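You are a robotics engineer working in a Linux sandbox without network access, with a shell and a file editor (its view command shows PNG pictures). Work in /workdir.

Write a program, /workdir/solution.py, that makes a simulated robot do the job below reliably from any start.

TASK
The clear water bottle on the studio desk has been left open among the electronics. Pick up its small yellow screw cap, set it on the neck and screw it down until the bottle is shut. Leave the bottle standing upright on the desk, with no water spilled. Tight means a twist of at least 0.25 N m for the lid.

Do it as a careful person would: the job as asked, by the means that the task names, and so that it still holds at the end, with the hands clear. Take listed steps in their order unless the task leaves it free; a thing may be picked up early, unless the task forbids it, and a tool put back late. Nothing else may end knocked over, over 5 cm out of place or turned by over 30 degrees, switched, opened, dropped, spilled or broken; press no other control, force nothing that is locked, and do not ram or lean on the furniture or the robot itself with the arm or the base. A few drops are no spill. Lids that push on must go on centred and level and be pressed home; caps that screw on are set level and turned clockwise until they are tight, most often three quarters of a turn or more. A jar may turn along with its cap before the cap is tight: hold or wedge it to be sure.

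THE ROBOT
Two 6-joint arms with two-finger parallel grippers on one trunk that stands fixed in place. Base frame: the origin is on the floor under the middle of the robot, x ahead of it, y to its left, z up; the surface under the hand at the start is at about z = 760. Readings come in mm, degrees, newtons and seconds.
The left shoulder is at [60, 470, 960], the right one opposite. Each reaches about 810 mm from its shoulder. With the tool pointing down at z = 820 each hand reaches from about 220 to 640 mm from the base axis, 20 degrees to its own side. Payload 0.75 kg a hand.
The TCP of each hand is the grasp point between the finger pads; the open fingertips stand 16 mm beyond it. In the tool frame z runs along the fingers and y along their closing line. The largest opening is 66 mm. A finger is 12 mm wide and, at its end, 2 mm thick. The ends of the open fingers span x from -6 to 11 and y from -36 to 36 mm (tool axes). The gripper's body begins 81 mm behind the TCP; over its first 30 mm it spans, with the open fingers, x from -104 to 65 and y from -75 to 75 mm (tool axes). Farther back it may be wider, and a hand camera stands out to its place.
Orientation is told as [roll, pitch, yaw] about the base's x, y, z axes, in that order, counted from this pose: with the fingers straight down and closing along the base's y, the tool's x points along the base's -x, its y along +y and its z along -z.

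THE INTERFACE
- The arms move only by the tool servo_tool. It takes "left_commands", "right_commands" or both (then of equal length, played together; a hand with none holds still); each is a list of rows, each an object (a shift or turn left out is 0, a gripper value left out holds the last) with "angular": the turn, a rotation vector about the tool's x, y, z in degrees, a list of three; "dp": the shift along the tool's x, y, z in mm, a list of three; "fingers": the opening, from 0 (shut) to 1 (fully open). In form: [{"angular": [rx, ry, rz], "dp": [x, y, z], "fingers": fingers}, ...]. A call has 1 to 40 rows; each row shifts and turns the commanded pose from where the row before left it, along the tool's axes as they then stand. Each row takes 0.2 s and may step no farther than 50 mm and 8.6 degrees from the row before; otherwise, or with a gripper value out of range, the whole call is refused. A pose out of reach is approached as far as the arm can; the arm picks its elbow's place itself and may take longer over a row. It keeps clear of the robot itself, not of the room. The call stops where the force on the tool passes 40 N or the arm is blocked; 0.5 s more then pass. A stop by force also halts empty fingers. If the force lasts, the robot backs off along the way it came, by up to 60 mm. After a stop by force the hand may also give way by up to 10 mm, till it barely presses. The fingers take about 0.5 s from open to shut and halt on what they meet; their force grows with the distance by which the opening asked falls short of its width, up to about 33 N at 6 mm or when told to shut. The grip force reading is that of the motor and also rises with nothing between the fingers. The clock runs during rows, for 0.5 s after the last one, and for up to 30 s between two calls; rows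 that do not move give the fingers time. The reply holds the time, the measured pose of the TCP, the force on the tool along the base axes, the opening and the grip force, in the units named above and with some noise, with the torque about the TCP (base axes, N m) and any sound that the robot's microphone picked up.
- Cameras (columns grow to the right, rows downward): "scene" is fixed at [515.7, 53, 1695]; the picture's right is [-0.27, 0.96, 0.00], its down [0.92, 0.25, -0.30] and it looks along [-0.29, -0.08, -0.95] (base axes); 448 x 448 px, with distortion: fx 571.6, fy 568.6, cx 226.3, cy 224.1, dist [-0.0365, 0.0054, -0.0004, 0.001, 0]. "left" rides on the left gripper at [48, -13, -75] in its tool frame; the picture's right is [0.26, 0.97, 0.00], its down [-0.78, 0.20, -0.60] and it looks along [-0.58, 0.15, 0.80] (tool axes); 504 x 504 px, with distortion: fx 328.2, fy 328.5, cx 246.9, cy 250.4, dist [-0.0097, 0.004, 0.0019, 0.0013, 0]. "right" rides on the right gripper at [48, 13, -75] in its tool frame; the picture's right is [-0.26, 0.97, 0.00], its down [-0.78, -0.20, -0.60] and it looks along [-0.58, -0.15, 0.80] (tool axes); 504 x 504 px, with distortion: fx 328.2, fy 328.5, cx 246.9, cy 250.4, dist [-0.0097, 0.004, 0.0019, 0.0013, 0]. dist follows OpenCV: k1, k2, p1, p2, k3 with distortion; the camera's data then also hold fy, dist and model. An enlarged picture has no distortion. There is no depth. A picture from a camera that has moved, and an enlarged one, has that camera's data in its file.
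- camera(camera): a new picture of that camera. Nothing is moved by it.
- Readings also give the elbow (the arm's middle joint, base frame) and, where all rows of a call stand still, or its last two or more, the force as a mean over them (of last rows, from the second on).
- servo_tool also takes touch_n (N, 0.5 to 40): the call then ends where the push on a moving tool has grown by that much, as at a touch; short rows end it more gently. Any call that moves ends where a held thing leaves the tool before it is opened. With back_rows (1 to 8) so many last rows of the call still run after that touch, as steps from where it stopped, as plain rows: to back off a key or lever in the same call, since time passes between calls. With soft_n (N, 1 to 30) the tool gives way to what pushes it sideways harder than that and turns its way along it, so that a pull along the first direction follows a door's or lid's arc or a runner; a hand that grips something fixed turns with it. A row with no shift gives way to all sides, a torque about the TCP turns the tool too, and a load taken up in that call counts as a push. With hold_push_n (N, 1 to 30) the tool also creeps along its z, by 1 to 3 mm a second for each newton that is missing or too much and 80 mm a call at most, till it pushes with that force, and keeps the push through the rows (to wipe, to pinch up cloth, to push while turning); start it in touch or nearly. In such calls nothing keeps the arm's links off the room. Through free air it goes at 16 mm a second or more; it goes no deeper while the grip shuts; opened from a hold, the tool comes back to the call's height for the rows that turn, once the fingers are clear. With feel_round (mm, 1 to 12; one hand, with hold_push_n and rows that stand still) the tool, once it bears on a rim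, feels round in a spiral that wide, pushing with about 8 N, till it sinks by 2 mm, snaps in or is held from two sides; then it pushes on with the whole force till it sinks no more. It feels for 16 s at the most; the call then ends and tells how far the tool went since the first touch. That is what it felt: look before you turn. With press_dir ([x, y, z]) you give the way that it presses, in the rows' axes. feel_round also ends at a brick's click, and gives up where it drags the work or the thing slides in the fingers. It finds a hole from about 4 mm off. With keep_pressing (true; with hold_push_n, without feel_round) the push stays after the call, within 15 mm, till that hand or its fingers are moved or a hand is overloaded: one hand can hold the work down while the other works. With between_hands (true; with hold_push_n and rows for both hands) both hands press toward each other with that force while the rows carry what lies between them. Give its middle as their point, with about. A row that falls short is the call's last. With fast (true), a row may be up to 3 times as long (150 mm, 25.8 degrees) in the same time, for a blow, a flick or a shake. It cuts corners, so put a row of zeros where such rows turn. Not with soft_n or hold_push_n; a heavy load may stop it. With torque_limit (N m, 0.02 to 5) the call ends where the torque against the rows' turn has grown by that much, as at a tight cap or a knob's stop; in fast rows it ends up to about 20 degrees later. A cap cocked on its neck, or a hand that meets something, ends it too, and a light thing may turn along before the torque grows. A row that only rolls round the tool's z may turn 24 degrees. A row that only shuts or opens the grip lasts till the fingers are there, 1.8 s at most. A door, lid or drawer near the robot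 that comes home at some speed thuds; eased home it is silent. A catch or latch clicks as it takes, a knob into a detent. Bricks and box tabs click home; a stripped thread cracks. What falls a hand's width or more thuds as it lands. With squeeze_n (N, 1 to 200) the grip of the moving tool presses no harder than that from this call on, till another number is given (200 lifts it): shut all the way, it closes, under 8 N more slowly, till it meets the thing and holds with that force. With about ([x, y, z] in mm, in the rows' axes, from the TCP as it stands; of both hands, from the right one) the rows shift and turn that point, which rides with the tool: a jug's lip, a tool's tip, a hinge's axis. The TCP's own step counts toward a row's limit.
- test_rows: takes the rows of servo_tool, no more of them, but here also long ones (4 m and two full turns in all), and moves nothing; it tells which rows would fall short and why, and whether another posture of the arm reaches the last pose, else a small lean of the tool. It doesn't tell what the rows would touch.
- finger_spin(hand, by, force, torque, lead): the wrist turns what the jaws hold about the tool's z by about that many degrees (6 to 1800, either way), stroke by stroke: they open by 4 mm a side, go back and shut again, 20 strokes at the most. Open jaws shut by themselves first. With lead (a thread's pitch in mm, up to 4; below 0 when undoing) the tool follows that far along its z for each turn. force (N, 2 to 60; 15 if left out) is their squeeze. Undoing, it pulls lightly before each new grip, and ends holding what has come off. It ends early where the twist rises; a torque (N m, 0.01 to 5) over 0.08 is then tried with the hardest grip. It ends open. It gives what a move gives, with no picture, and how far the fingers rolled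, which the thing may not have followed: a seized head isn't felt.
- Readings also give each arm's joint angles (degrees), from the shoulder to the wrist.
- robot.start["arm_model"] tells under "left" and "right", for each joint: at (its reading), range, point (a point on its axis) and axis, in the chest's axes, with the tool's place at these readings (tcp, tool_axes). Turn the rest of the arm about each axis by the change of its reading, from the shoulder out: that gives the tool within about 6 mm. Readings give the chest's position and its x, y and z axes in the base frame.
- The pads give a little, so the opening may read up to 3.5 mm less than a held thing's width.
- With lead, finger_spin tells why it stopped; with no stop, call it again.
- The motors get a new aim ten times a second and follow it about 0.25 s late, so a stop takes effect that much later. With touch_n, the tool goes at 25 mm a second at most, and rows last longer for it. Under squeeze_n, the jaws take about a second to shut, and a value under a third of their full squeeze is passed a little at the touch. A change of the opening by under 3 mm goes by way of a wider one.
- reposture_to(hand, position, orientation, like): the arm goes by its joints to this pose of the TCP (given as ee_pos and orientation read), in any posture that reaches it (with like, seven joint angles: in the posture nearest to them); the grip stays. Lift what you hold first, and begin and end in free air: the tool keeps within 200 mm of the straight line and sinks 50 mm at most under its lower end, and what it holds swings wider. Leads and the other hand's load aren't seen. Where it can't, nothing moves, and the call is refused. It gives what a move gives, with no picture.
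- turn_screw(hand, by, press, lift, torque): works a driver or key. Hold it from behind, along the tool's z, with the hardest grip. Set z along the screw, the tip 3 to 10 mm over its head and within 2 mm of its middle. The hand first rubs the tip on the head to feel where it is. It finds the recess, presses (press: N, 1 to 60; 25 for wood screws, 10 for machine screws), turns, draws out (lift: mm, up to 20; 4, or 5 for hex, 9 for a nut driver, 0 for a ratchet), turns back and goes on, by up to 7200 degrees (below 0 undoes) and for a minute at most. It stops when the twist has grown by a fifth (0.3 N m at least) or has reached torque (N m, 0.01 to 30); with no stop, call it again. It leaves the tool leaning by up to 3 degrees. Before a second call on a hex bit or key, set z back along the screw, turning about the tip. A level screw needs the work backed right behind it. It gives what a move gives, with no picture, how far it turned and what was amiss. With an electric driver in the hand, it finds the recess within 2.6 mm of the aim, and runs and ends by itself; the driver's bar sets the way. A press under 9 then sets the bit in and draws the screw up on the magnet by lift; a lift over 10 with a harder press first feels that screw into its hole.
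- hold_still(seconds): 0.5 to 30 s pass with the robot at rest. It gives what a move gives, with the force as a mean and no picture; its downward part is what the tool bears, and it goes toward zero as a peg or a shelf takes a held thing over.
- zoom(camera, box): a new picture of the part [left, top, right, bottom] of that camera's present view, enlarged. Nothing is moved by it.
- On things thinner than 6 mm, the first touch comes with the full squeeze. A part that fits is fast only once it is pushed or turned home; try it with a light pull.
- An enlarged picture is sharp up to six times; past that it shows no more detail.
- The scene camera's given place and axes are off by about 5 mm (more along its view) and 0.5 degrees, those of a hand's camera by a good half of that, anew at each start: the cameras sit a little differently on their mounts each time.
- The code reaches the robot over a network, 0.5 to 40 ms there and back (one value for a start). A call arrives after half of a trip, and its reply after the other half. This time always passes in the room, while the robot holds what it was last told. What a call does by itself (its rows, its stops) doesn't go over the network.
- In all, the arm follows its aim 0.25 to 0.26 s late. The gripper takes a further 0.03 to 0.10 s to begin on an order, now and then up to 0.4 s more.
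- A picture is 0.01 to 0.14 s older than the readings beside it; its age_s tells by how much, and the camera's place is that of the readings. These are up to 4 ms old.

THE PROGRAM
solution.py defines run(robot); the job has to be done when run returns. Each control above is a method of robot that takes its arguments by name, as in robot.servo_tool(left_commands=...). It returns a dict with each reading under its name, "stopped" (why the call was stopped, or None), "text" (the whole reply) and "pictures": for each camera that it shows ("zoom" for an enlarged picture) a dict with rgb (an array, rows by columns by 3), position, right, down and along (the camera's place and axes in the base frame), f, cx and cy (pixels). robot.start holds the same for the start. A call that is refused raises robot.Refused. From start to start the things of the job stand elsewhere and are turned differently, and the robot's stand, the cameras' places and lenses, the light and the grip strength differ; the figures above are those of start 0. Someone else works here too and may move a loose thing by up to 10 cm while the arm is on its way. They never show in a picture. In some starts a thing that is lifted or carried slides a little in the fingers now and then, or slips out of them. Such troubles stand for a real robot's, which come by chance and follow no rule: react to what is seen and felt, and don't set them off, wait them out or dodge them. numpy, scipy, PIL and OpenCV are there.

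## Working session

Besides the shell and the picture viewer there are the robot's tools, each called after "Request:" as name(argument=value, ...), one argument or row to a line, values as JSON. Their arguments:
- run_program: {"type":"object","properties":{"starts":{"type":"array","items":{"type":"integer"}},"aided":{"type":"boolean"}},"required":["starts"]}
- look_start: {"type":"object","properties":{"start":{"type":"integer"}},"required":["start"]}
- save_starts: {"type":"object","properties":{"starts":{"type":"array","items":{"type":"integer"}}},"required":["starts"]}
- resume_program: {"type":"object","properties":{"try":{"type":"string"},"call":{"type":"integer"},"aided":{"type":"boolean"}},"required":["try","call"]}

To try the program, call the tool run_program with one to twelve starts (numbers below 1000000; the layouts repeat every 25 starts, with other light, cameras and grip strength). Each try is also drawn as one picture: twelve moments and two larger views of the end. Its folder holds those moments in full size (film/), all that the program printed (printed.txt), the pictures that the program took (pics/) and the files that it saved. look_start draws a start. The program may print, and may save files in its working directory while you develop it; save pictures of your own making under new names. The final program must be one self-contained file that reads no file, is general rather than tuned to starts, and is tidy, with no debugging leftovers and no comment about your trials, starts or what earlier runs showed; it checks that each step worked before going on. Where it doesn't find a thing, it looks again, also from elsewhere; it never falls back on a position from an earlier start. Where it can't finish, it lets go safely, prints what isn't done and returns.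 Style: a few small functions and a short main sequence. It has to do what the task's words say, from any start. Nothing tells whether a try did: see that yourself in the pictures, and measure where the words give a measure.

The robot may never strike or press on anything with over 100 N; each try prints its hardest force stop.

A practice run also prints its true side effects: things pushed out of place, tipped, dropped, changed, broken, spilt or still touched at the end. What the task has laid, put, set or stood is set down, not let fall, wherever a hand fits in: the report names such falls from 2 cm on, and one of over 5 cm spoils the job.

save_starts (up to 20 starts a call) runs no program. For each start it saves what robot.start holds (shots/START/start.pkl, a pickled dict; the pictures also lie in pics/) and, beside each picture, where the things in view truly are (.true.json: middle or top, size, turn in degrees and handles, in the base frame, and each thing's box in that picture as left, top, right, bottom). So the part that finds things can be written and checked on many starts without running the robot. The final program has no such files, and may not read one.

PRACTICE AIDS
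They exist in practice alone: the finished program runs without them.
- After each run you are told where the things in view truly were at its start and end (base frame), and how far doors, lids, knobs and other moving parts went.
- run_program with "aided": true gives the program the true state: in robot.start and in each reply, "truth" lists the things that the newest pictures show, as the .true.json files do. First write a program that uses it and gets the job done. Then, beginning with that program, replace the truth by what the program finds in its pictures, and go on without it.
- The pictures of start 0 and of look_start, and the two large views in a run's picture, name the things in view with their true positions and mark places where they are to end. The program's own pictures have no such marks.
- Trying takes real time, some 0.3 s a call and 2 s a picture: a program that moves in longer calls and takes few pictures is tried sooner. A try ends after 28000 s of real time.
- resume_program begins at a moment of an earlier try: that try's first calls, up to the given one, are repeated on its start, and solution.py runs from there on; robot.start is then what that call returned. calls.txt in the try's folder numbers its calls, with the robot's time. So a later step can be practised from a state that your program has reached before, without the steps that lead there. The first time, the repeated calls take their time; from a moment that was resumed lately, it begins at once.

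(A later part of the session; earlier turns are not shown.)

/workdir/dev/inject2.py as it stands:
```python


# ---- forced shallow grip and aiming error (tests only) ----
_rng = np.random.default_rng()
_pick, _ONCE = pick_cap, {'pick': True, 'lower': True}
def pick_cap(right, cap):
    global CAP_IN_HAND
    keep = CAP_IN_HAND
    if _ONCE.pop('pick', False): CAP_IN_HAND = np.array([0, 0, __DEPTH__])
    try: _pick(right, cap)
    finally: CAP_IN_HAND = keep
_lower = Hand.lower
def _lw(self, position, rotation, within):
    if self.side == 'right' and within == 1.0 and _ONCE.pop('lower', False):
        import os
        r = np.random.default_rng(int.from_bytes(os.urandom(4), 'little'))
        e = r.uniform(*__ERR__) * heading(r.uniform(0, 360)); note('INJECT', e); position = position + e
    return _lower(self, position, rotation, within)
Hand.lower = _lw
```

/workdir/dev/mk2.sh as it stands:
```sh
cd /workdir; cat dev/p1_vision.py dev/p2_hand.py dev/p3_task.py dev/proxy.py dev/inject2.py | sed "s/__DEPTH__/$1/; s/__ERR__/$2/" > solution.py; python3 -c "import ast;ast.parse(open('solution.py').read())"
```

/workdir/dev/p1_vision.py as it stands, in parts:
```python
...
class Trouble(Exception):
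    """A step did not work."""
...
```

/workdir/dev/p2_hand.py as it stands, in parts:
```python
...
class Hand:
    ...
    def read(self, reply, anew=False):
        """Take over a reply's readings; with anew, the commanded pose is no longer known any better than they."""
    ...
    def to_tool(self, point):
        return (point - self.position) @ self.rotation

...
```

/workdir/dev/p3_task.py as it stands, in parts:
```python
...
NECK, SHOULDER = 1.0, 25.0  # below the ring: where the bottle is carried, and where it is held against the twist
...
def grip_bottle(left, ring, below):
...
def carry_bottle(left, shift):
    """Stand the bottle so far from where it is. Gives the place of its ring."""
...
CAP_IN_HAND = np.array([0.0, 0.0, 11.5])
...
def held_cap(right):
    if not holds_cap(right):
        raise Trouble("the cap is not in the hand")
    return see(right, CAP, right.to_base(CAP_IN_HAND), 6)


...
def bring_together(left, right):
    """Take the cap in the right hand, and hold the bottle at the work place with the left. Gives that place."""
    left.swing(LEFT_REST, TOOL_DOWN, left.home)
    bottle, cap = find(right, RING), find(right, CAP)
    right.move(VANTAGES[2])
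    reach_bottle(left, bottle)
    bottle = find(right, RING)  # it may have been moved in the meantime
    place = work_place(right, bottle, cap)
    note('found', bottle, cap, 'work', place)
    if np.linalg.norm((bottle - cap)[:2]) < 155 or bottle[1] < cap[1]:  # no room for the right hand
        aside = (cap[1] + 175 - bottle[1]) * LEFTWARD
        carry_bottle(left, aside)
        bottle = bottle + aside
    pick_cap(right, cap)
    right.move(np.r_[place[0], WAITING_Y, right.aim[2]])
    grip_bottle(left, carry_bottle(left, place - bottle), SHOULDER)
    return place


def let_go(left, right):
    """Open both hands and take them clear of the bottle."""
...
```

Request:
run_program(
  starts=[102,103,104,107,108,109,110,27],
  aided=true,
)

```text
start 102: the program ran to its end; ended at 152 s after 124 calls; force stops 0; side effects: none; picture: runs/030_start102/film.png
truly, at the start (base frame, mm): water bottle middle [365.0, 62.0, 866.0], turned 1.0 degrees; lid middle [440.0, -120.0, 766.0], turned -90.0 degrees
truly, at the end (base frame, mm): water bottle middle [408.0, -113.0, 866.0], turned -3.0 degrees; lid middle [408.0, -113.0, 970.0], turned -1.0 degrees; keypad zero key middle [688.0, -192.0, 767.0], slid to -0.0 (shut 0.0, open 1.0); keypad full-stop key middle [688.0, -219.0, 767.0], slid to -0.0 (shut 0.0, open 1.0); keypad enter key middle [688.0, -238.0, 767.0], slid to -0.0 (shut 0.0, open 1.0); right arrow key middle [687.0, -160.0, 767.0], slid to -0.0 (shut 0.0, open 1.0); down arrow key middle [687.0, -142.0, 767.0], slid to -0.0 (shut 0.0, open 1.0); left arrow key middle [687.0, -124.0, 767.0], slid to -0.0 (shut 0.0, open 1.0); keypad two key middle [706.0, -201.0, 767.0], slid to -0.0 (shut 0.0, open 1.0); keypad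 three key middle [706.0, -219.0, 767.0], slid to -0.0 (shut 0.0, open 1.0); keypad one key middle [706.0, -183.0, 767.0], slid to -0.0 (shut 0.0, open 1.0); second control key middle [686.0, -97.0, 767.0], slid to -0.0 (shut 0.0, open 1.0); up arrow key middle [705.0, -142.0, 767.0], slid to -0.0 (shut 0.0, open 1.0); menu key middle [686.0, -72.0, 767.0], slid to -0.0 (shut 0.0, open 1.0); space bar middle [685.0, 26.0, 767.0], slid to -0.0 (shut 0.0, open 1.0); keypad five key middle [724.0, -201.0, 768.0], slid to -0.0 (shut 0.0, open 1.0)
truly, parts that move: keypad zero key slides from 0 (shut) to 1 (open) mm: -0 at the start, -0 to -0 on the way, -0 at the end; right arrow key slides from 0 (shut) to 1 (open) mm: -0 at the start, -0 to -0 on the way, -0 at the end; keypad full-stop key slides from 0 (shut) to 1 (open) mm: -0 at the start, -0 to -0 on the way, -0 at the end; down arrow key slides from 0 (shut) to 1 (open) mm: -0 at the start, -0 to -0 on the way, -0 at the end; keypad enter key slides from 0 (shut) to 1 (open) mm: -0 at the start, -0 to -0 on the way, -0 at the end; left arrow key slides from 0 (shut) to 1 (open) mm: -0 at the start, -0 to -0 on the way, -0 at the end; second control key slides from 0 (shut) to 1 (open) mm: -0 at the start, -0 to -0 on the way, -0 at the end; keypad one key slides from 0 (shut) to 1 (open) mm: -0 at the start, -0 to -0 on the way, -0 at the end
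The bottle is shut and stands upright; the last twist read 0.57 N m.

start 103: the program ran to its end; ended at 149 s after 126 calls; force stops 0; side effects: none; picture: runs/030_start103/film.png
truly, at the start (base frame, mm): water bottle middle [438.0, 72.0, 866.0], turned -157.0 degrees; lid middle [490.0, -170.0, 766.0], turned -90.0 degrees
truly, at the end (base frame, mm): water bottle middle [441.0, -129.0, 866.0], turned -166.0 degrees; lid middle [441.0, -129.0, 970.0], turned -4.0 degrees; right arrow key middle [737.0, -210.0, 767.0], slid to -0.0 (shut 0.0, open 1.0); down arrow key middle [737.0, -192.0, 767.0], slid to -0.0 (shut 0.0, open 1.0); left arrow key middle [737.0, -174.0, 767.0], slid to -0.0 (shut 0.0, open 1.0); second control key middle [736.0, -147.0, 767.0], slid to -0.0 (shut 0.0, open 1.0); menu key middle [736.0, -122.0, 767.0], slid to -0.0 (shut 0.0, open 1.0); up arrow key middle [755.0, -192.0, 767.0], slid to -0.0 (shut 0.0, open 1.0); second alt key middle [736.0, -99.0, 767.0], slid to -0.0 (shut 0.0, open 1.0); second shift key middle [754.0, -135.0, 767.0], slid to -0.0 (shut 0.0, open 1.0); space bar middle [735.0, -24.0, 767.0], slid to -0.0 (shut 0.0, open 1.0); alt key middle [733.0, 51.0, 767.0], slid to -0.0 (shut 0.0, open 1.0); fn key middle [733.0, 74.0, 767.0], slid to -0.0 (shut 0.0, open 1.0); slash key middle [754.0, -101.0, 767.0], slid to -0.0 (shut 0.0, open 1.0); enter key middle [772.0, -139.0, 768.0], slid to -0.0 (shut 0.0, open 1.0); control key middle [733.0, 99.0, 767.0], slid to -0.0 (shut 0.0, open 1.0)
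truly, parts that move: down arrow key slides from 0 (shut) to 1 (open) mm: -0 at the start, -0 to -0 on the way, -0 at the end; left arrow key slides from 0 (shut) to 1 (open) mm: -0 at the start, -0 to -0 on the way, -0 at the end; right arrow key slides from 0 (shut) to 1 (open) mm: -0 at the start, -0 to -0 on the way, -0 at the end; second control key slides from 0 (shut) to 1 (open) mm: -0 at the start, -0 to -0 on the way, -0 at the end; keypad zero key slides from 0 (shut) to 1 (open) mm: -0 at the start, -0 to -0 on the way, -0 at the end; menu key slides from 0 (shut) to 1 (open) mm: -0 at the start, -0 to -0 on the way, -0 at the end; main click button slides from 0 (shut) to 1 (open) mm: -0 at the start, -0 to -0 on the way, -0 at the end; keypad enter key slides from 0 (shut) to 1 (open) mm: -0 at the start, -0 to -0 on the way, -0 at the end
The bottle is shut and stands upright; the last twist read 0.53 N m.

start 104: the program ran to its end; ended at 162 s after 159 calls; force stops 0; side effects: none; picture: runs/030_start104/film.png
truly, at the start (base frame, mm): water bottle middle [440.0, 47.0, 866.0], turned -19.0 degrees; lid middle [390.0, -70.0, 766.0], turned -90.0 degrees
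truly, at the end (base frame, mm): water bottle middle [418.0, -119.0, 866.0], turned -25.0 degrees; lid middle [418.0, -119.0, 970.0], turned -1.0 degrees; keypad enter key middle [638.0, -188.0, 767.0], slid to -0.0 (shut 0.0, open 1.0); keypad full-stop key middle [638.0, -169.0, 767.0], slid to -0.0 (shut 0.0, open 1.0); keypad zero key middle [638.0, -142.0, 767.0], slid to -0.0 (shut 0.0, open 1.0); keypad tab key middle [656.0, -187.0, 767.0], slid to -0.0 (shut 0.0, open 1.0); keypad three key middle [656.0, -169.0, 767.0], slid to -0.0 (shut 0.0, open 1.0); right arrow key middle [637.0, -110.0, 767.0], slid to -0.0 (shut 0.0, open 1.0); keypad two key middle [656.0, -151.0, 767.0], slid to -0.0 (shut 0.0, open 1.0); keypad one key middle [656.0, -133.0, 767.0], slid to -0.0 (shut 0.0, open 1.0); keypad equals key middle [675.0, -187.0, 768.0], slid to -0.0 (shut 0.0, open 1.0); second alt key middle [636.0, 1.0, 767.0], slid to -0.0 (shut 0.0, open 1.0); keypad six key middle [674.0, -169.0, 768.0], slid to -0.0 (shut 0.0, open 1.0); menu key middle [636.0, -22.0, 767.0], slid to -0.0 (shut 0.0, open 1.0); keypad five key middle [674.0, -151.0, 768.0], slid to -0.0 (shut 0.0, open 1.0); second control key middle [636.0, -47.0, 767.0], slid to -0.0 (shut 0.0, open 1.0)
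truly, parts that move: control key slides from 0 (shut) to 1 (open) mm: -0 at the start, -0 to -0 on the way, -0 at the end; keypad enter key slides from 0 (shut) to 1 (open) mm: -0 at the start, -0 to -0 on the way, -0 at the end; keypad full-stop key slides from 0 (shut) to 1 (open) mm: -0 at the start, -0 to -0 on the way, -0 at the end; keypad zero key slides from 0 (shut) to 1 (open) mm: -0 at the start, -0 to -0 on the way, -0 at the end; right arrow key slides from 0 (shut) to 1 (open) mm: -0 at the start, -0 to -0 on the way, -0 at the end; down arrow key slides from 0 (shut) to 1 (open) mm: -0 at the start, -0 to -0 on the way, -0 at the end; keypad tab key slides from 0 (shut) to 1 (open) mm: -0 at the start, -0 to -0 on the way, -0 at the end; keypad three key slides from 0 (shut) to 1 (open) mm: -0 at the start, -0 to -0 on the way, -0 at the end
The bottle is shut and stands upright; the last twist read 0.55 N m.

start 107: the program ran to its end; ended at 147 s after 135 calls; force stops 0; side effects: none; picture: runs/030_start107/film.png
truly, at the start (base frame, mm): water bottle middle [448.0, 29.0, 866.0], turned 30.0 degrees; lid middle [490.0, -170.0, 766.0], turned -90.0 degrees
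truly, at the end (base frame, mm): water bottle middle [439.0, -150.0, 866.0], turned 33.0 degrees; lid middle [439.0, -150.0, 970.0], turned 6.0 degrees; keypad zero key middle [738.0, -242.0, 767.0], slid to -0.0 (shut 0.0, open 1.0); keypad full-stop key middle [738.0, -269.0, 767.0], slid to -0.0 (shut 0.0, open 1.0); right arrow key middle [737.0, -210.0, 767.0], slid to -0.0 (shut 0.0, open 1.0); keypad enter key middle [738.0, -288.0, 767.0], slid to -0.0 (shut 0.0, open 1.0); down arrow key middle [737.0, -192.0, 767.0], slid to -0.0 (shut 0.0, open 1.0); left arrow key middle [737.0, -174.0, 767.0], slid to -0.0 (shut 0.0, open 1.0); second control key middle [736.0, -147.0, 767.0], slid to -0.0 (shut 0.0, open 1.0); keypad two key middle [756.0, -251.0, 767.0], slid to -0.0 (shut 0.0, open 1.0); keypad one key middle [756.0, -233.0, 767.0], slid to -0.0 (shut 0.0, open 1.0); keypad three key middle [756.0, -269.0, 767.0], slid to -0.0 (shut 0.0, open 1.0); keypad tab key middle [756.0, -287.0, 767.0], slid to -0.0 (shut 0.0, open 1.0); up arrow key middle [755.0, -192.0, 767.0], slid to -0.0 (shut 0.0, open 1.0); menu key middle [736.0, -122.0, 767.0], slid to -0.0 (shut 0.0, open 1.0); second alt key middle [736.0, -99.0, 767.0], slid to -0.0 (shut 0.0, open 1.0)
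truly, parts that move: down arrow key slides from 0 (shut) to 1 (open) mm: -0 at the start, -0 to -0 on the way, -0 at the end; left arrow key slides from 0 (shut) to 1 (open) mm: -0 at the start, -0 to -0 on the way, -0 at the end; right arrow key slides from 0 (shut) to 1 (open) mm: -0 at the start, -0 to -0 on the way, -0 at the end; second control key slides from 0 (shut) to 1 (open) mm: -0 at the start, -0 to -0 on the way, -0 at the end; keypad zero key slides from 0 (shut) to 1 (open) mm: -0 at the start, -0 to -0 on the way, -0 at the end; menu key slides from 0 (shut) to 1 (open) mm: -0 at the start, -0 to -0 on the way, -0 at the end; main click button slides from 0 (shut) to 1 (open) mm: -0 at the start, -0 to -0 on the way, -0 at the end; keypad enter key slides from 0 (shut) to 1 (open) mm: -0 at the start, -0 to -0 on the way, -0 at the end
The bottle is shut and stands upright; the last twist read 0.52 N m.

start 108: the program ran to its end; ended at 141 s after 131 calls; force stops 0; side effects: none; picture: runs/030_start108/film.png
truly, at the start (base frame, mm): water bottle middle [367.0, 44.0, 866.0], turned -7.0 degrees; lid middle [440.0, -120.0, 766.0], turned -90.0 degrees
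truly, at the end (base frame, mm): water bottle middle [413.0, -113.0, 866.0], turned -16.0 degrees; lid middle [413.0, -113.0, 970.0], turned -10.0 degrees; keypad full-stop key middle [688.0, -219.0, 767.0], slid to -0.0 (shut 0.0, open 1.0); keypad zero key middle [688.0, -192.0, 767.0], slid to -0.0 (shut 0.0, open 1.0); keypad enter key middle [688.0, -238.0, 767.0], slid to -0.0 (shut 0.0, open 1.0); right arrow key middle [687.0, -160.0, 767.0], slid to -0.0 (shut 0.0, open 1.0); down arrow key middle [687.0, -142.0, 767.0], slid to -0.0 (shut 0.0, open 1.0); left arrow key middle [687.0, -124.0, 767.0], slid to -0.0 (shut 0.0, open 1.0); space bar middle [685.0, 26.0, 767.0], slid to -0.0 (shut 0.0, open 1.0); keypad two key middle [706.0, -201.0, 767.0], slid to -0.0 (shut 0.0, open 1.0); keypad three key middle [706.0, -219.0, 767.0], slid to -0.0 (shut 0.0, open 1.0); keypad one key middle [706.0, -183.0, 767.0], slid to -0.0 (shut 0.0, open 1.0); second alt key middle [686.0, -49.0, 767.0], slid to -0.0 (shut 0.0, open 1.0); second control key middle [686.0, -97.0, 767.0], slid to -0.0 (shut 0.0, open 1.0); up arrow key middle [705.0, -142.0, 767.0], slid to -0.0 (shut 0.0, open 1.0); menu key middle [686.0, -72.0, 767.0], slid to -0.0 (shut 0.0, open 1.0)
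truly, parts that move: keypad zero key slides from 0 (shut) to 1 (open) mm: -0 at the start, -0 to -0 on the way, -0 at the end; right arrow key slides from 0 (shut) to 1 (open) mm: -0 at the start, -0 to -0 on the way, -0 at the end; keypad full-stop key slides from 0 (shut) to 1 (open) mm: -0 at the start, -0 to -0 on the way, -0 at the end; down arrow key slides from 0 (shut) to 1 (open) mm: -0 at the start, -0 to -0 on the way, -0 at the end; keypad enter key slides from 0 (shut) to 1 (open) mm: -0 at the start, -0 to -0 on the way, -0 at the end; left arrow key slides from 0 (shut) to 1 (open) mm: -0 at the start, -0 to -0 on the way, -0 at the end; second control key slides from 0 (shut) to 1 (open) mm: -0 at the start, -0 to -0 on the way, -0 at the end; keypad one key slides from 0 (shut) to 1 (open) mm: -0 at the start, -0 to -0 on the way, -0 at the end
The bottle is shut and stands upright; the last twist read 0.46 N m.

start 109: the program ran to its end; ended at 145 s after 131 calls; force stops 0; side effects: none; picture: runs/030_start109/film.png
truly, at the start (base frame, mm): water bottle middle [481.0, 73.0, 866.0], turned -16.0 degrees; headphone lead middle [335.0, 742.0, 765.0]; lid middle [340.0, -120.0, 766.0], turned -90.0 degrees; wired headphones middle [567.0, 760.0, 794.0], turned -90.0 degrees; sticky notes middle [250.0, 560.0, 765.0], turned -78.0 degrees; headphone plug middle [451.0, 560.0, 767.0], turned -90.0 degrees; desk microphone head middle [716.0, 845.0, 932.0], turned to -0.0 degrees (shut -20.0, open 20.0); second control key middle [586.0, -96.0, 767.0], slid to -0.0 (shut 0.0, open 1.0); menu key middle [586.0, -71.0, 767.0], slid to -0.0 (shut 0.0, open 1.0); left arrow key middle [587.0, -124.0, 767.0], slid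 to -0.0 (shut 0.0, open 1.0); second alt key middle [586.0, -49.0, 767.0], slid to -0.0 (shut 0.0, open 1.0); down arrow key middle [587.0, -142.0, 767.0], slid to -0.0 (shut 0.0, open 1.0)
truly, at the end (base frame, mm): water bottle middle [407.0, -109.0, 866.0], turned -25.0 degrees; lid middle [407.0, -109.0, 970.0], turned 0.0 degrees; keypad zero key middle [588.0, -192.0, 767.0], slid to -0.0 (shut 0.0, open 1.0); keypad full-stop key middle [588.0, -219.0, 767.0], slid to -0.0 (shut 0.0, open 1.0); keypad enter key middle [588.0, -237.0, 767.0], slid to -0.0 (shut 0.0, open 1.0); right arrow key middle [587.0, -160.0, 767.0], slid to -0.0 (shut 0.0, open 1.0); down arrow key middle [587.0, -142.0, 767.0], slid to -0.0 (shut 0.0, open 1.0); space bar middle [585.0, 26.0, 767.0], slid to -0.0 (shut 0.0, open 1.0); keypad two key middle [606.0, -201.0, 767.0], slid to -0.0 (shut 0.0, open 1.0); keypad three key middle [606.0, -219.0, 767.0], slid to -0.0 (shut 0.0, open 1.0); left arrow key middle [587.0, -124.0, 767.0], slid to -0.0 (shut 0.0, open 1.0); keypad one key middle [606.0, -183.0, 767.0], slid to -0.0 (shut 0.0, open 1.0); keypad tab key middle [606.0, -237.0, 767.0], slid to -0.0 (shut 0.0, open 1.0); second alt key middle [586.0, -49.0, 767.0], slid to -0.0 (shut 0.0, open 1.0); up arrow key middle [605.0, -142.0, 767.0], slid to -0.0 (shut 0.0, open 1.0); alt key middle [583.0, 101.0, 767.0], slid to -0.0 (shut 0.0, open 1.0)
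truly, parts that move: desk microphone head turns from -20 (shut) to 20 (open) degrees: -0 at the start, -0 to -0 on the way, -0 at the end; second control key slides from 0 (shut) to 1 (open) mm: -0 at the start, -0 to -0 on the way, -0 at the end; menu key slides from 0 (shut) to 1 (open) mm: -0 at the start, -0 to -0 on the way, -0 at the end; left arrow key slides from 0 (shut) to 1 (open) mm: -0 at the start, -0 to -0 on the way, -0 at the end; second alt key slides from 0 (shut) to 1 (open) mm: -0 at the start, -0 to -0 on the way, -0 at the end; down arrow key slides from 0 (shut) to 1 (open) mm: -0 at the start, -0 to -0 on the way, -0 at the end; control key slides from 0 (shut) to 1 (open) mm: -0 at the start, -0 to -0 on the way, -0 at the end; fn key slides from 0 (shut) to 1 (open) mm: -0 at the start, -0 to -0 on the way, -0 at the end
The bottle is shut and stands upright; the last twist read 0.50 N m.

start 110: the program ran to its end; ended at 180 s after 172 calls; force stops 0; side effects: none; picture: runs/030_start110/film.png
truly, at the start (base frame, mm): water bottle middle [402.0, 42.0, 866.0], turned 163.0 degrees; lid middle [490.0, -70.0, 766.0], turned -90.0 degrees
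truly, at the end (base frame, mm): water bottle middle [418.0, -115.0, 866.0], turned 155.0 degrees; lid middle [418.0, -115.0, 970.0], turned -7.0 degrees; keypad enter key middle [738.0, -188.0, 767.0], slid to -0.0 (shut 0.0, open 1.0); keypad full-stop key middle [738.0, -169.0, 767.0], slid to -0.0 (shut 0.0, open 1.0); keypad zero key middle [738.0, -142.0, 767.0], slid to -0.0 (shut 0.0, open 1.0); right arrow key middle [737.0, -110.0, 767.0], slid to -0.0 (shut 0.0, open 1.0); second alt key middle [736.0, 1.0, 767.0], slid to -0.0 (shut 0.0, open 1.0); keypad three key middle [756.0, -169.0, 767.0], slid to -0.0 (shut 0.0, open 1.0); down arrow key middle [737.0, -92.0, 767.0], slid to -0.0 (shut 0.0, open 1.0); menu key middle [736.0, -22.0, 767.0], slid to -0.0 (shut 0.0, open 1.0); keypad two key middle [756.0, -151.0, 767.0], slid to -0.0 (shut 0.0, open 1.0); space bar middle [735.0, 76.0, 767.0], slid to -0.0 (shut 0.0, open 1.0); second control key middle [736.0, -47.0, 767.0], slid to -0.0 (shut 0.0, open 1.0); keypad one key middle [756.0, -133.0, 767.0], slid to -0.0 (shut 0.0, open 1.0)
truly, parts that move: keypad enter key slides from 0 (shut) to 1 (open) mm: -0 at the start, -0 to -0 on the way, -0 at the end; keypad full-stop key slides from 0 (shut) to 1 (open) mm: -0 at the start, -0 to -0 on the way, -0 at the end; keypad zero key slides from 0 (shut) to 1 (open) mm: -0 at the start, -0 to -0 on the way, -0 at the end; right arrow key slides from 0 (shut) to 1 (open) mm: -0 at the start, -0 to -0 on the way, -0 at the end; main click button slides from 0 (shut) to 1 (open) mm: -0 at the start, -0 to -0 on the way, -0 at the end; menu click button slides from 0 (shut) to 1 (open) mm: -0 at the start, -0 to -0 on the way, -0 at the end; alt key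 slides from 0 (shut) to 1 (open) mm: -0 at the start, -0 to -0 on the way, -0 at the end; fn key slides from 0 (shut) to 1 (open) mm: -0 at the start, -0 to -0 on the way, -0 at the end
The bottle is shut and stands upright; the last twist read 0.47 N m.

start 27: the program ran to its end; ended at 253 s after 419 calls; force stops 0; side effects: water/cap on the floor; picture: runs/030_start27/film.png
truly, at the start (base frame, mm): water bottle middle [365.0, 62.0, 866.0], turned 1.0 degrees; lid middle [440.0, -120.0, 766.0], turned -90.0 degrees
truly, at the end (base frame, mm): water bottle middle [415.0, -109.0, 866.0], turned 3.0 degrees; cassette middle [390.0, -780.0, 766.0], turned -83.0 degrees; cassette middle [510.0, -790.0, 766.0], turned -102.0 degrees; sticky notes middle [350.0, 560.0, 765.0], turned -78.0 degrees; backup drive middle [650.0, -825.0, 765.0], turned -82.0 degrees; menu click button middle [660.0, -529.0, 776.0], slid to -0.0 (shut 0.0, open 1.0)
truly, parts that move: keypad zero key slides from 0 (shut) to 1 (open) mm: -0 at the start, -0 to -0 on the way, -0 at the end; right arrow key slides from 0 (shut) to 1 (open) mm: -0 at the start, -0 to -0 on the way, -0 at the end; keypad full-stop key slides from 0 (shut) to 1 (open) mm: -0 at the start, -0 to -0 on the way, -0 at the end; down arrow key slides from 0 (shut) to 1 (open) mm: -0 at the start, -0 to -0 on the way, -0 at the end; keypad enter key slides from 0 (shut) to 1 (open) mm: -0 at the start, -0 to -0 on the way, -0 at the end; left arrow key slides from 0 (shut) to 1 (open) mm: -0 at the start, -0 to -0 on the way, -0 at the end; second control key slides from 0 (shut) to 1 (open) mm: -0 at the start, -0 to -0 on the way, -0 at the end; keypad one key slides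 from 0 (shut) to 1 (open) mm: -0 at the start, -0 to -0 on the way, -0 at the end
Starting over: the right hand was held up: it lost what it held.
Starting over: the cap is not to be seen.
Starting over: the cap is not to be seen.
Starting over: the cap is not to be seen.
Starting over: the cap is not to be seen.
Not done: the cap is not on the bottle.
```

```bash
cd /workdir; cp dev/final_v1.py solution.py; for d in runs/030_start*; do echo "== $d"; grep "INJECT\|touch \[\|felt\|seated\|TROUBLE\|thud\|left the\|held_cap" $d/notes.txt | grep -v "torque grew" | sed 's/  */ /g; s/c 0\.[0-9]* sh \[[^]]*\].*//; s/the commanded pose is now the measured one//; s/held_cap r c \[[^]]*\]/held/' | cut -c1-150 | head -16 | tr '\n' ';'; echo; done
```

```text
== runs/030_start102
[42 t40] held tool [-1.1 0.2 19.2] ;[83 t76] held tool [-1.2 0.2 19.3] ;[87 t80] held tool [-1.1 0.1 19.2] ;[88 t80] INJECT [1.8 0.7 0. ];[95 t88] touch [ 2. 0.3 22.6] [ 425.9 -108.1 996.3];[96 t105] felt [-3. -0.3 19.1] [ 421.1 -108.4 992.8];[98 t114] seated [ 7.5 0.7 17.5] pulled [-0.9 0. 0.4] 30.20;
== runs/030_start103
[41 t40] held tool [-1. 0.1 18.8] ;[82 t74] held tool [-1. 0. 18.9] ;[86 t78] held tool [-1. 0. 18.8] ;[87 t78] INJECT [1.7 1.5 0. ];[97 t90] touch [ 1.6 2.2 20.6] [ 440.4 -133.7 998.3];[98 t99] felt [ 1.7 2.9 14.4] [ 440.4 -133.6 992.1];[100 t108] seated [ 5.2 -1.7 15.6] pulled [-0.4 -0. 0.6] 30.40;
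== runs/030_start104
[70 t62] held tool [-0.7 0. 19. ] ;[116 t99] held tool [-0.8 -0. 19.1] ;[120 t102] held tool [-0.7 -0. 19. ] ;[121 t102] INJECT [-0.8 -2.2 0. ];[133 t116] touch [-1.1 -0.8 13.5] [ 428.5 -117.4 995. ];[135 t125] seated [ 5.1 -9.6 16.1] pulled [ 0.2 -1.1 0.9] 30.30;
== runs/030_start107
[46 t43] held tool [ 0.4 0. 19.9] ;[83 t76] held tool [ 0.3 -0.2 20.1] ;[87 t80] held tool [ 0.3 -0.1 20. ] ;[88 t80] INJECT [-0.9 0.9 0. ];[96 t90] touch [-0.6 -0. 15.2] [ 442.2 -150.7 993.3];[98 t99] seated [ 2.2 -2.5 16.5] pulled [-1.1 -0.4 0.3] 30.00;
== runs/030_start108
[43 t41] held tool [ 1.7 0.1 20.8] ;[82 t74] held tool [ 1.5 0. 21.1] ;[88 t79] held tool [ 1.6 0. 21.1] ;[89 t79] INJECT [ 1.1 -1.3 0. ];[95 t87] touch [ 1.2 -0.9 14.9] [ 418.1 -109.8 995.2];[97 t96] seated [-1.3 -3.9 16.3] pulled [-1.5 -1. 0.8] 30.10;
== runs/030_start109
[45 t44] held tool [ 0.2 -0. 20.7] ;[85 t80] held tool [ 0.1 -0.1 20.8] ;[89 t84] held tool [ 0. -0.1 20.8] ;[90 t84] INJECT [-0.9 -0.7 0. ];[97 t92] touch [-0.8 -0.2 15.5] [ 415.8 -105.5 990.8];[99 t102] seated [ 0.9 -0.5 18.2] pulled [-0.9 -0.4 0. ] 30.00;
== runs/030_start110
[81 t74] held tool [-0.2 0.1 19.9] ;[124 t112] held tool [-0.4 0.1 20.4] ;[128 t116] held tool [-0.4 0.1 20.2] ;[129 t116] INJECT [ 0.6 -1.3 0. ];[136 t124] touch [ 0.4 -0.2 15.2] [ 424.8 -108.8 991.5];[138 t133] seated [ 4.9 -2.5 14. ] pulled [-0.6 -0.1 0.6] 30.00;
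== runs/030_start27
[47 t44] held tool [ 0.6 0.2 19.3] ;[84 t78] TEXT servo_tool ['heard: thud', 'stopped in row 4 (right hand): the held thing left the tool; '];[84 t78] TROUBLE the right hand was held up: it lost what it held w(415 -110 867 t0 y3 f760) l(294 -284 711 t94 y104 f688);[85 t80] TEXT servo_tool ['heard: thud, thud'];[168 t118] TROUBLE the cap is not to be seen w(415 -109 866 t0 y3 f760);[248 t157] TROUBLE the cap is not to be seen w(415 -109 866 t0 y3 f760);[329 t194] TROUBLE the cap is not to be seen w(415 -109 866 t0 y3 f760);[409 t233] TROUBLE the cap is not to be seen w(415 -109 866 t0 y3 f760);
```

```bash
cd /workdir; python3 - <<'EOF'
def sub(path, old, new):
    s = open(path).read()
    assert s.count(old) == 1, (path, old, s.count(old))
    open(path, "w").write(s.replace(old, new))
p3 = "dev/p3_task.py"
sub(p3, '''    grip_bottle(left, carry_bottle(left, place - bottle), SHOULDER)
    return place
''', '''    grip_bottle(left, carry_bottle(left, place - bottle), SHOULDER)
    if right.to_tool(held_cap(right))[2] > CAP_IN_HAND[2] + 3:
        raise Trouble("the cap has slid toward the fingertips")
    return place
''')
EOF
sh dev/mk2.sh 18.0 "(0,0.01)"
```

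```text
(no output)
```

Request:
run_program(
  starts=[27,62,16,13,18,24],
  aided=true,
)

```text
start 27: the program ran to its end; ended at 266 s after 262 calls; force stops 0; side effects: none; picture: runs/031_start27/film.png
truly, at the start (base frame, mm): water bottle middle [365.0, 62.0, 866.0], turned 1.0 degrees; lid middle [440.0, -120.0, 766.0], turned -90.0 degrees
truly, at the end (base frame, mm): water bottle middle [407.0, -113.0, 866.0], turned -4.0 degrees; lid middle [407.0, -113.0, 970.0], turned -32.0 degrees; keypad full-stop key middle [688.0, -219.0, 767.0], slid to -0.0 (shut 0.0, open 1.0); keypad zero key middle [688.0, -192.0, 767.0], slid to -0.0 (shut 0.0, open 1.0); right arrow key middle [687.0, -160.0, 767.0], slid to -0.0 (shut 0.0, open 1.0); down arrow key middle [687.0, -142.0, 767.0], slid to -0.0 (shut 0.0, open 1.0); left arrow key middle [687.0, -124.0, 767.0], slid to -0.0 (shut 0.0, open 1.0); keypad two key middle [706.0, -201.0, 767.0], slid to -0.0 (shut 0.0, open 1.0); keypad one key middle [706.0, -183.0, 767.0], slid to -0.0 (shut 0.0, open 1.0); space bar middle [685.0, 26.0, 767.0], slid to -0.0 (shut 0.0, open 1.0); second control key middle [686.0, -97.0, 767.0], slid to -0.0 (shut 0.0, open 1.0); up arrow key middle [705.0, -142.0, 767.0], slid to -0.0 (shut 0.0, open 1.0); second alt key middle [686.0, -49.0, 767.0], slid to -0.0 (shut 0.0, open 1.0); alt key middle [683.0, 101.0, 767.0], slid to -0.0 (shut 0.0, open 1.0); menu key middle [686.0, -72.0, 767.0], slid to -0.0 (shut 0.0, open 1.0); keypad four key middle [724.0, -183.0, 768.0], slid to -0.0 (shut 0.0, open 1.0)
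truly, parts that move: keypad zero key slides from 0 (shut) to 1 (open) mm: -0 at the start, -0 to -0 on the way, -0 at the end; right arrow key slides from 0 (shut) to 1 (open) mm: -0 at the start, -0 to -0 on the way, -0 at the end; keypad full-stop key slides from 0 (shut) to 1 (open) mm: -0 at the start, -0 to -0 on the way, -0 at the end; down arrow key slides from 0 (shut) to 1 (open) mm: -0 at the start, -0 to -0 on the way, -0 at the end; keypad enter key slides from 0 (shut) to 1 (open) mm: -0 at the start, -0 to -0 on the way, -0 at the end; left arrow key slides from 0 (shut) to 1 (open) mm: -0 at the start, -0 to -0 on the way, -0 at the end; second control key slides from 0 (shut) to 1 (open) mm: -0 at the start, -0 to -0 on the way, -0 at the end; keypad one key slides from 0 (shut) to 1 (open) mm: -0 at the start, -0 to -0 on the way, -0 at the end
Starting over: the cap has slid toward the fingertips.
The bottle is shut and stands upright; the last twist read 0.49 N m.

start 62: the program ran to its end; ended at 261 s after 284 calls; force stops 0; side effects: none; picture: runs/031_start62/film.png
truly, at the start (base frame, mm): water bottle middle [399.0, 15.0, 866.0], turned -160.0 degrees; lid middle [340.0, -120.0, 766.0], turned -90.0 degrees; alt key middle [583.0, 101.0, 767.0], slid to -0.0 (shut 0.0, open 1.0); fn key middle [583.0, 124.0, 767.0], slid to -0.0 (shut 0.0, open 1.0); space bar middle [585.0, 26.0, 767.0], slid to -0.0 (shut 0.0, open 1.0); control key middle [583.0, 149.0, 767.0], slid to -0.0 (shut 0.0, open 1.0); letter c key middle [602.0, 77.0, 767.0], slid to -0.0 (shut 0.0, open 1.0); letter x key middle [602.0, 95.0, 767.0], slid to -0.0 (shut 0.0, open 1.0); letter v key middle [602.0, 58.0, 767.0], slid to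 -0.0 (shut 0.0, open 1.0); letter z key middle [602.0, 113.0, 767.0], slid to -0.0 (shut 0.0, open 1.0); letter b key middle [603.0, 40.0, 767.0], slid to -0.0 (shut 0.0, open 1.0); letter n key middle [603.0, 22.0, 767.0], slid to -0.0 (shut 0.0, open 1.0)
truly, at the end (base frame, mm): water bottle middle [401.0, -104.0, 866.0], turned -160.0 degrees; lid middle [401.0, -104.0, 970.0], turned 9.0 degrees; keypad zero key middle [588.0, -192.0, 767.0], slid to -0.0 (shut 0.0, open 1.0); keypad full-stop key middle [588.0, -219.0, 767.0], slid to -0.0 (shut 0.0, open 1.0); keypad enter key middle [588.0, -238.0, 767.0], slid to -0.0 (shut 0.0, open 1.0); right arrow key middle [587.0, -160.0, 767.0], slid to -0.0 (shut 0.0, open 1.0); down arrow key middle [587.0, -142.0, 767.0], slid to -0.0 (shut 0.0, open 1.0); space bar middle [585.0, 26.0, 767.0], slid to -0.0 (shut 0.0, open 1.0); left arrow key middle [587.0, -124.0, 767.0], slid to -0.0 (shut 0.0, open 1.0); keypad two key middle [606.0, -201.0, 767.0], slid to -0.0 (shut 0.0, open 1.0); keypad one key middle [606.0, -183.0, 767.0], slid to -0.0 (shut 0.0, open 1.0); keypad three key middle [606.0, -219.0, 767.0], slid to -0.0 (shut 0.0, open 1.0); keypad tab key middle [606.0, -237.0, 767.0], slid to -0.0 (shut 0.0, open 1.0); alt key middle [583.0, 101.0, 767.0], slid to -0.0 (shut 0.0, open 1.0); up arrow key middle [605.0, -142.0, 767.0], slid to -0.0 (shut 0.0, open 1.0); second control key middle [586.0, -97.0, 767.0], slid to -0.0 (shut 0.0, open 1.0)
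truly, parts that move: alt key slides from 0 (shut) to 1 (open) mm: -0 at the start, -0 to -0 on the way, -0 at the end; fn key slides from 0 (shut) to 1 (open) mm: -0 at the start, -0 to -0 on the way, -0 at the end; space bar slides from 0 (shut) to 1 (open) mm: -0 at the start, -0 to -0 on the way, -0 at the end; control key slides from 0 (shut) to 1 (open) mm: -0 at the start, -0 to -0 on the way, -0 at the end; letter c key slides from 0 (shut) to 1 (open) mm: -0 at the start, -0 to -0 on the way, -0 at the end; letter x key slides from 0 (shut) to 1 (open) mm: -0 at the start, -0 to -0 on the way, -0 at the end; letter v key slides from 0 (shut) to 1 (open) mm: -0 at the start, -0 to -0 on the way, -0 at the end; letter z key slides from 0 (shut) to 1 (open) mm: -0 at the start, -0 to -0 on the way, -0 at the end
Starting over: the cap has slid toward the fingertips.
The bottle is shut and stands upright; the last twist read 0.45 N m.

start 16: the program ran to its end; ended at 262 s after 264 calls; force stops 0; side effects: none; picture: runs/031_start16/film.png
truly, at the start (base frame, mm): water bottle middle [405.0, 44.0, 866.0], turned -31.0 degrees; lid middle [490.0, -70.0, 766.0], turned -90.0 degrees
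truly, at the end (base frame, mm): water bottle middle [411.0, -114.0, 866.0], turned -38.0 degrees; lid middle [411.0, -114.0, 970.0], turned -15.0 degrees; keypad full-stop key middle [738.0, -169.0, 767.0], slid to -0.0 (shut 0.0, open 1.0); keypad zero key middle [738.0, -142.0, 767.0], slid to -0.0 (shut 0.0, open 1.0); right arrow key middle [737.0, -110.0, 767.0], slid to -0.0 (shut 0.0, open 1.0); down arrow key middle [737.0, -92.0, 767.0], slid to -0.0 (shut 0.0, open 1.0); keypad two key middle [756.0, -151.0, 767.0], slid to -0.0 (shut 0.0, open 1.0); second alt key middle [736.0, 1.0, 767.0], slid to -0.0 (shut 0.0, open 1.0); keypad one key middle [756.0, -133.0, 767.0], slid to -0.0 (shut 0.0, open 1.0); menu key middle [736.0, -22.0, 767.0], slid to -0.0 (shut 0.0, open 1.0); left arrow key middle [737.0, -74.0, 767.0], slid to -0.0 (shut 0.0, open 1.0); space bar middle [735.0, 76.0, 767.0], slid to -0.0 (shut 0.0, open 1.0); main click button middle [706.0, -417.0, 776.0], slid to -0.0 (shut 0.0, open 1.0); second control key middle [736.0, -47.0, 767.0], slid to -0.0 (shut 0.0, open 1.0)
truly, parts that move: keypad enter key slides from 0 (shut) to 1 (open) mm: -0 at the start, -0 to -0 on the way, -0 at the end; keypad full-stop key slides from 0 (shut) to 1 (open) mm: -0 at the start, -0 to -0 on the way, -0 at the end; keypad zero key slides from 0 (shut) to 1 (open) mm: -0 at the start, -0 to -0 on the way, -0 at the end; main click button slides from 0 (shut) to 1 (open) mm: -0 at the start, -0 to -0 on the way, -0 at the end; menu click button slides from 0 (shut) to 1 (open) mm: -0 at the start, -0 to -0 on the way, -0 at the end; alt key slides from 0 (shut) to 1 (open) mm: -0 at the start, -0 to -0 on the way, -0 at the end; fn key slides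 from 0 (shut) to 1 (open) mm: -0 at the start, -0 to -0 on the way, -0 at the end; control key slides from 0 (shut) to 1 (open) mm: -0 at the start, -0 to -0 on the way, -0 at the end
Starting over: the cap has slid toward the fingertips.
The bottle is shut and stands upright; the last twist read 0.49 N m.

start 13: the program ran to its end; ended at 244 s after 254 calls; force stops 0; side effects: none; picture: runs/031_start13/film.png
truly, at the start (base frame, mm): water bottle middle [505.0, 96.0, 866.0], turned -101.0 degrees; lid middle [340.0, -20.0, 766.0], turned -90.0 degrees; control key middle [583.0, 249.0, 767.0], slid to -0.0 (shut 0.0, open 1.0); fn key middle [583.0, 224.0, 767.0], slid to -0.0 (shut 0.0, open 1.0); alt key middle [584.0, 201.0, 767.0], slid to -0.0 (shut 0.0, open 1.0); shift key middle [601.0, 243.0, 767.0], slid to -0.0 (shut 0.0, open 1.0); letter z key middle [602.0, 213.0, 767.0], slid to -0.0 (shut 0.0, open 1.0); letter x key middle [602.0, 195.0, 767.0], slid to -0.0 (shut 0.0, open 1.0); letter c key middle [602.0, 177.0, 767.0], slid to -0.0 (shut 0.0, open 1.0); space bar middle [585.0, 126.0, 767.0], slid to -0.0 (shut 0.0, open 1.0); letter v key middle [602.0, 158.0, 767.0], slid to -0.0 (shut 0.0, open 1.0); caps key middle [619.0, 247.0, 768.0], slid to -0.0 (shut 0.0, open 1.0); letter a key middle [620.0, 222.0, 768.0], slid to -0.0 (shut 0.0, open 1.0); letter b key middle [603.0, 140.0, 767.0], slid to -0.0 (shut 0.0, open 1.0); letter s key middle [620.0, 204.0, 768.0], slid to -0.0 (shut 0.0, open 1.0); letter d key middle [620.0, 186.0, 768.0], slid to -0.0 (shut 0.0, open 1.0)
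truly, at the end (base frame, mm): water bottle middle [415.0, -109.0, 866.0], turned -101.0 degrees; lid middle [415.0, -109.0, 970.0], turned -28.0 degrees; keypad enter key middle [588.0, -138.0, 767.0], slid to -0.0 (shut 0.0, open 1.0); keypad full-stop key middle [588.0, -119.0, 767.0], slid to -0.0 (shut 0.0, open 1.0); main click button middle [556.0, -367.0, 776.0], slid to -0.0 (shut 0.0, open 1.0); menu key middle [586.0, 28.0, 767.0], slid to -0.0 (shut 0.0, open 1.0); second control key middle [586.0, 3.0, 767.0], slid to -0.0 (shut 0.0, open 1.0); second alt key middle [586.0, 51.0, 767.0], slid to -0.0 (shut 0.0, open 1.0); keypad tab key middle [606.0, -137.0, 767.0], slid to -0.0 (shut 0.0, open 1.0); left arrow key middle [587.0, -24.0, 767.0], slid to -0.0 (shut 0.0, open 1.0); keypad zero key middle [588.0, -92.0, 767.0], slid to -0.0 (shut 0.0, open 1.0); down arrow key middle [587.0, -42.0, 767.0], slid to -0.0 (shut 0.0, open 1.0); keypad three key middle [606.0, -119.0, 767.0], slid to -0.0 (shut 0.0, open 1.0); right arrow key middle [587.0, -60.0, 767.0], slid to -0.0 (shut 0.0, open 1.0); second shift key middle [604.0, 15.0, 767.0], slid to -0.0 (shut 0.0, open 1.0); keypad two key middle [606.0, -101.0, 767.0], slid to -0.0 (shut 0.0, open 1.0)
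truly, parts that move: control key slides from 0 (shut) to 1 (open) mm: -0 at the start, -0 to -0 on the way, -0 at the end; fn key slides from 0 (shut) to 1 (open) mm: -0 at the start, -0 to -0 on the way, -0 at the end; alt key slides from 0 (shut) to 1 (open) mm: -0 at the start, -0 to -0 on the way, -0 at the end; shift key slides from 0 (shut) to 1 (open) mm: -0 at the start, -0 to -0 on the way, -0 at the end; letter z key slides from 0 (shut) to 1 (open) mm: -0 at the start, -0 to -0 on the way, -0 at the end; letter x key slides from 0 (shut) to 1 (open) mm: -0 at the start, -0 to -0 on the way, -0 at the end; letter c key slides from 0 (shut) to 1 (open) mm: -0 at the start, -0 to -0 on the way, -0 at the end; space bar slides from 0 (shut) to 1 (open) mm: -0 at the start, -0 to -0 on the way, -0 at the end
Starting over: the cap has slid toward the fingertips.
The bottle is shut and stands upright; the last twist read 0.50 N m.

start 18: the program ran to its end; ended at 306 s after 355 calls; force stops 0; side effects: none; picture: runs/031_start18/film.png
truly, at the start (base frame, mm): water bottle middle [338.0, 84.0, 866.0], turned -85.0 degrees; lid middle [340.0, -120.0, 766.0], turned -90.0 degrees; control key middle [583.0, 149.0, 767.0], slid to -0.0 (shut 0.0, open 1.0); fn key middle [583.0, 124.0, 767.0], slid to -0.0 (shut 0.0, open 1.0); alt key middle [583.0, 101.0, 767.0], slid to -0.0 (shut 0.0, open 1.0); shift key middle [601.0, 143.0, 767.0], slid to -0.0 (shut 0.0, open 1.0); letter z key middle [601.0, 113.0, 767.0], slid to -0.0 (shut 0.0, open 1.0); letter x key middle [602.0, 95.0, 767.0], slid to -0.0 (shut 0.0, open 1.0); letter c key middle [602.0, 77.0, 767.0], slid to -0.0 (shut 0.0, open 1.0); caps key middle [619.0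, 147.0, 768.0], slid to -0.0 (shut 0.0, open 1.0); space bar middle [585.0, 26.0, 767.0], slid to -0.0 (shut 0.0, open 1.0); letter v key middle [602.0, 59.0, 767.0], slid to -0.0 (shut 0.0, open 1.0); letter a key middle [620.0, 122.0, 768.0], slid to -0.0 (shut 0.0, open 1.0); letter s key middle [620.0, 104.0, 768.0], slid to -0.0 (shut 0.0, open 1.0); letter b key middle [603.0, 40.0, 767.0], slid to -0.0 (shut 0.0, open 1.0); letter d key middle [620.0, 86.0, 768.0], slid to -0.0 (shut 0.0, open 1.0)
truly, at the end (base frame, mm): water bottle middle [357.0, -65.0, 866.0], turned -89.0 degrees; lid middle [357.0, -65.0, 970.0], turned 0.0 degrees; right arrow key middle [587.0, -160.0, 767.0], slid to -0.0 (shut 0.0, open 1.0); down arrow key middle [587.0, -142.0, 767.0], slid to -0.0 (shut 0.0, open 1.0); keypad zero key middle [588.0, -192.0, 767.0], slid to -0.0 (shut 0.0, open 1.0); left arrow key middle [587.0, -124.0, 767.0], slid to -0.0 (shut 0.0, open 1.0); keypad full-stop key middle [588.0, -219.0, 767.0], slid to -0.0 (shut 0.0, open 1.0); second control key middle [586.0, -96.0, 767.0], slid to -0.0 (shut 0.0, open 1.0); keypad enter key middle [588.0, -237.0, 767.0], slid to -0.0 (shut 0.0, open 1.0); menu key middle [586.0, -71.0, 767.0], slid to -0.0 (shut 0.0, open 1.0); up arrow key middle [605.0, -142.0, 767.0], slid to -0.0 (shut 0.0, open 1.0); keypad one key middle [606.0, -183.0, 767.0], slid to -0.0 (shut 0.0, open 1.0); keypad two key middle [606.0, -201.0, 767.0], slid to -0.0 (shut 0.0, open 1.0); keypad three key middle [606.0, -219.0, 767.0], slid to -0.0 (shut 0.0, open 1.0); second alt key middle [586.0, -49.0, 767.0], slid to -0.0 (shut 0.0, open 1.0); second shift key middle [604.0, -85.0, 767.0], slid to -0.0 (shut 0.0, open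 1.0)
truly, parts that move: control key slides from 0 (shut) to 1 (open) mm: -0 at the start, -0 to -0 on the way, -0 at the end; fn key slides from 0 (shut) to 1 (open) mm: -0 at the start, -0 to -0 on the way, -0 at the end; alt key slides from 0 (shut) to 1 (open) mm: -0 at the start, -0 to -0 on the way, -0 at the end; shift key slides from 0 (shut) to 1 (open) mm: -0 at the start, -0 to -0 on the way, -0 at the end; letter z key slides from 0 (shut) to 1 (open) mm: -0 at the start, -0 to -0 on the way, -0 at the end; letter x key slides from 0 (shut) to 1 (open) mm: -0 at the start, -0 to -0 on the way, -0 at the end; letter c key slides from 0 (shut) to 1 (open) mm: -0 at the start, -0 to -0 on the way, -0 at the end; caps key slides from 0 (shut) to 1 (open) mm: -0 at the start, -0 to -0 on the way, -0 at the end
Starting over: the cap has slid toward the fingertips.
Starting over: the right hand lost sight of the cap.
The bottle is shut and stands upright; the last twist read 0.46 N m.

start 24: the program ran to its end; ended at 243 s after 236 calls; force stops 0; side effects: none; picture: runs/031_start24/film.png
truly, at the start (base frame, mm): water bottle middle [397.0, 19.0, 866.0], turned 9.0 degrees; lid middle [440.0, -220.0, 766.0], turned -90.0 degrees
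truly, at the end (base frame, mm): water bottle middle [396.0, -110.0, 866.0], turned -2.0 degrees; lid middle [396.0, -110.0, 970.0], turned -9.0 degrees; second control key middle [686.0, -197.0, 767.0], slid to -0.0 (shut 0.0, open 1.0); left arrow key middle [687.0, -224.0, 767.0], slid to -0.0 (shut 0.0, open 1.0); menu key middle [686.0, -172.0, 767.0], slid to -0.0 (shut 0.0, open 1.0); down arrow key middle [687.0, -242.0, 767.0], slid to -0.0 (shut 0.0, open 1.0); second alt key middle [686.0, -149.0, 767.0], slid to -0.0 (shut 0.0, open 1.0); right arrow key middle [687.0, -260.0, 767.0], slid to -0.0 (shut 0.0, open 1.0); keypad zero key middle [688.0, -292.0, 767.0], slid to -0.0 (shut 0.0, open 1.0); fn key middle [683.0, 24.0, 767.0], slid to -0.0 (shut 0.0, open 1.0); alt key middle [683.0, 1.0, 767.0], slid to -0.0 (shut 0.0, open 1.0); control key middle [683.0, 49.0, 767.0], slid to -0.0 (shut 0.0, open 1.0); second shift key middle [704.0, -185.0, 767.0], slid to -0.0 (shut 0.0, open 1.0); slash key middle [704.0, -151.0, 767.0], slid to -0.0 (shut 0.0, open 1.0); full-stop key middle [704.0, -133.0, 767.0], slid to -0.0 (shut 0.0, open 1.0); space bar middle [685.0, -74.0, 767.0], slid to -0.0 (shut 0.0, open 1.0)
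truly, parts that move: down arrow key slides from 0 (shut) to 1 (open) mm: -0 at the start, -0 to -0 on the way, -0 at the end; left arrow key slides from 0 (shut) to 1 (open) mm: -0 at the start, -0 to -0 on the way, -0 at the end; right arrow key slides from 0 (shut) to 1 (open) mm: -0 at the start, -0 to -0 on the way, -0 at the end; second control key slides from 0 (shut) to 1 (open) mm: -0 at the start, -0 to -0 on the way, -0 at the end; menu key slides from 0 (shut) to 1 (open) mm: -0 at the start, -0 to -0 on the way, -0 at the end; second alt key slides from 0 (shut) to 1 (open) mm: -0 at the start, -0 to -0 on the way, -0 at the end; second shift key slides from 0 (shut) to 1 (open) mm: -0 at the start, -0 to -0 on the way, -0 at the end; slash key slides from 0 (shut) to 1 (open) mm: -0 at the start, -0 to -0 on the way, -0 at the end
Starting over: the cap has slid toward the fingertips.
The bottle is shut and stands upright; the last twist read 0.47 N m.
```

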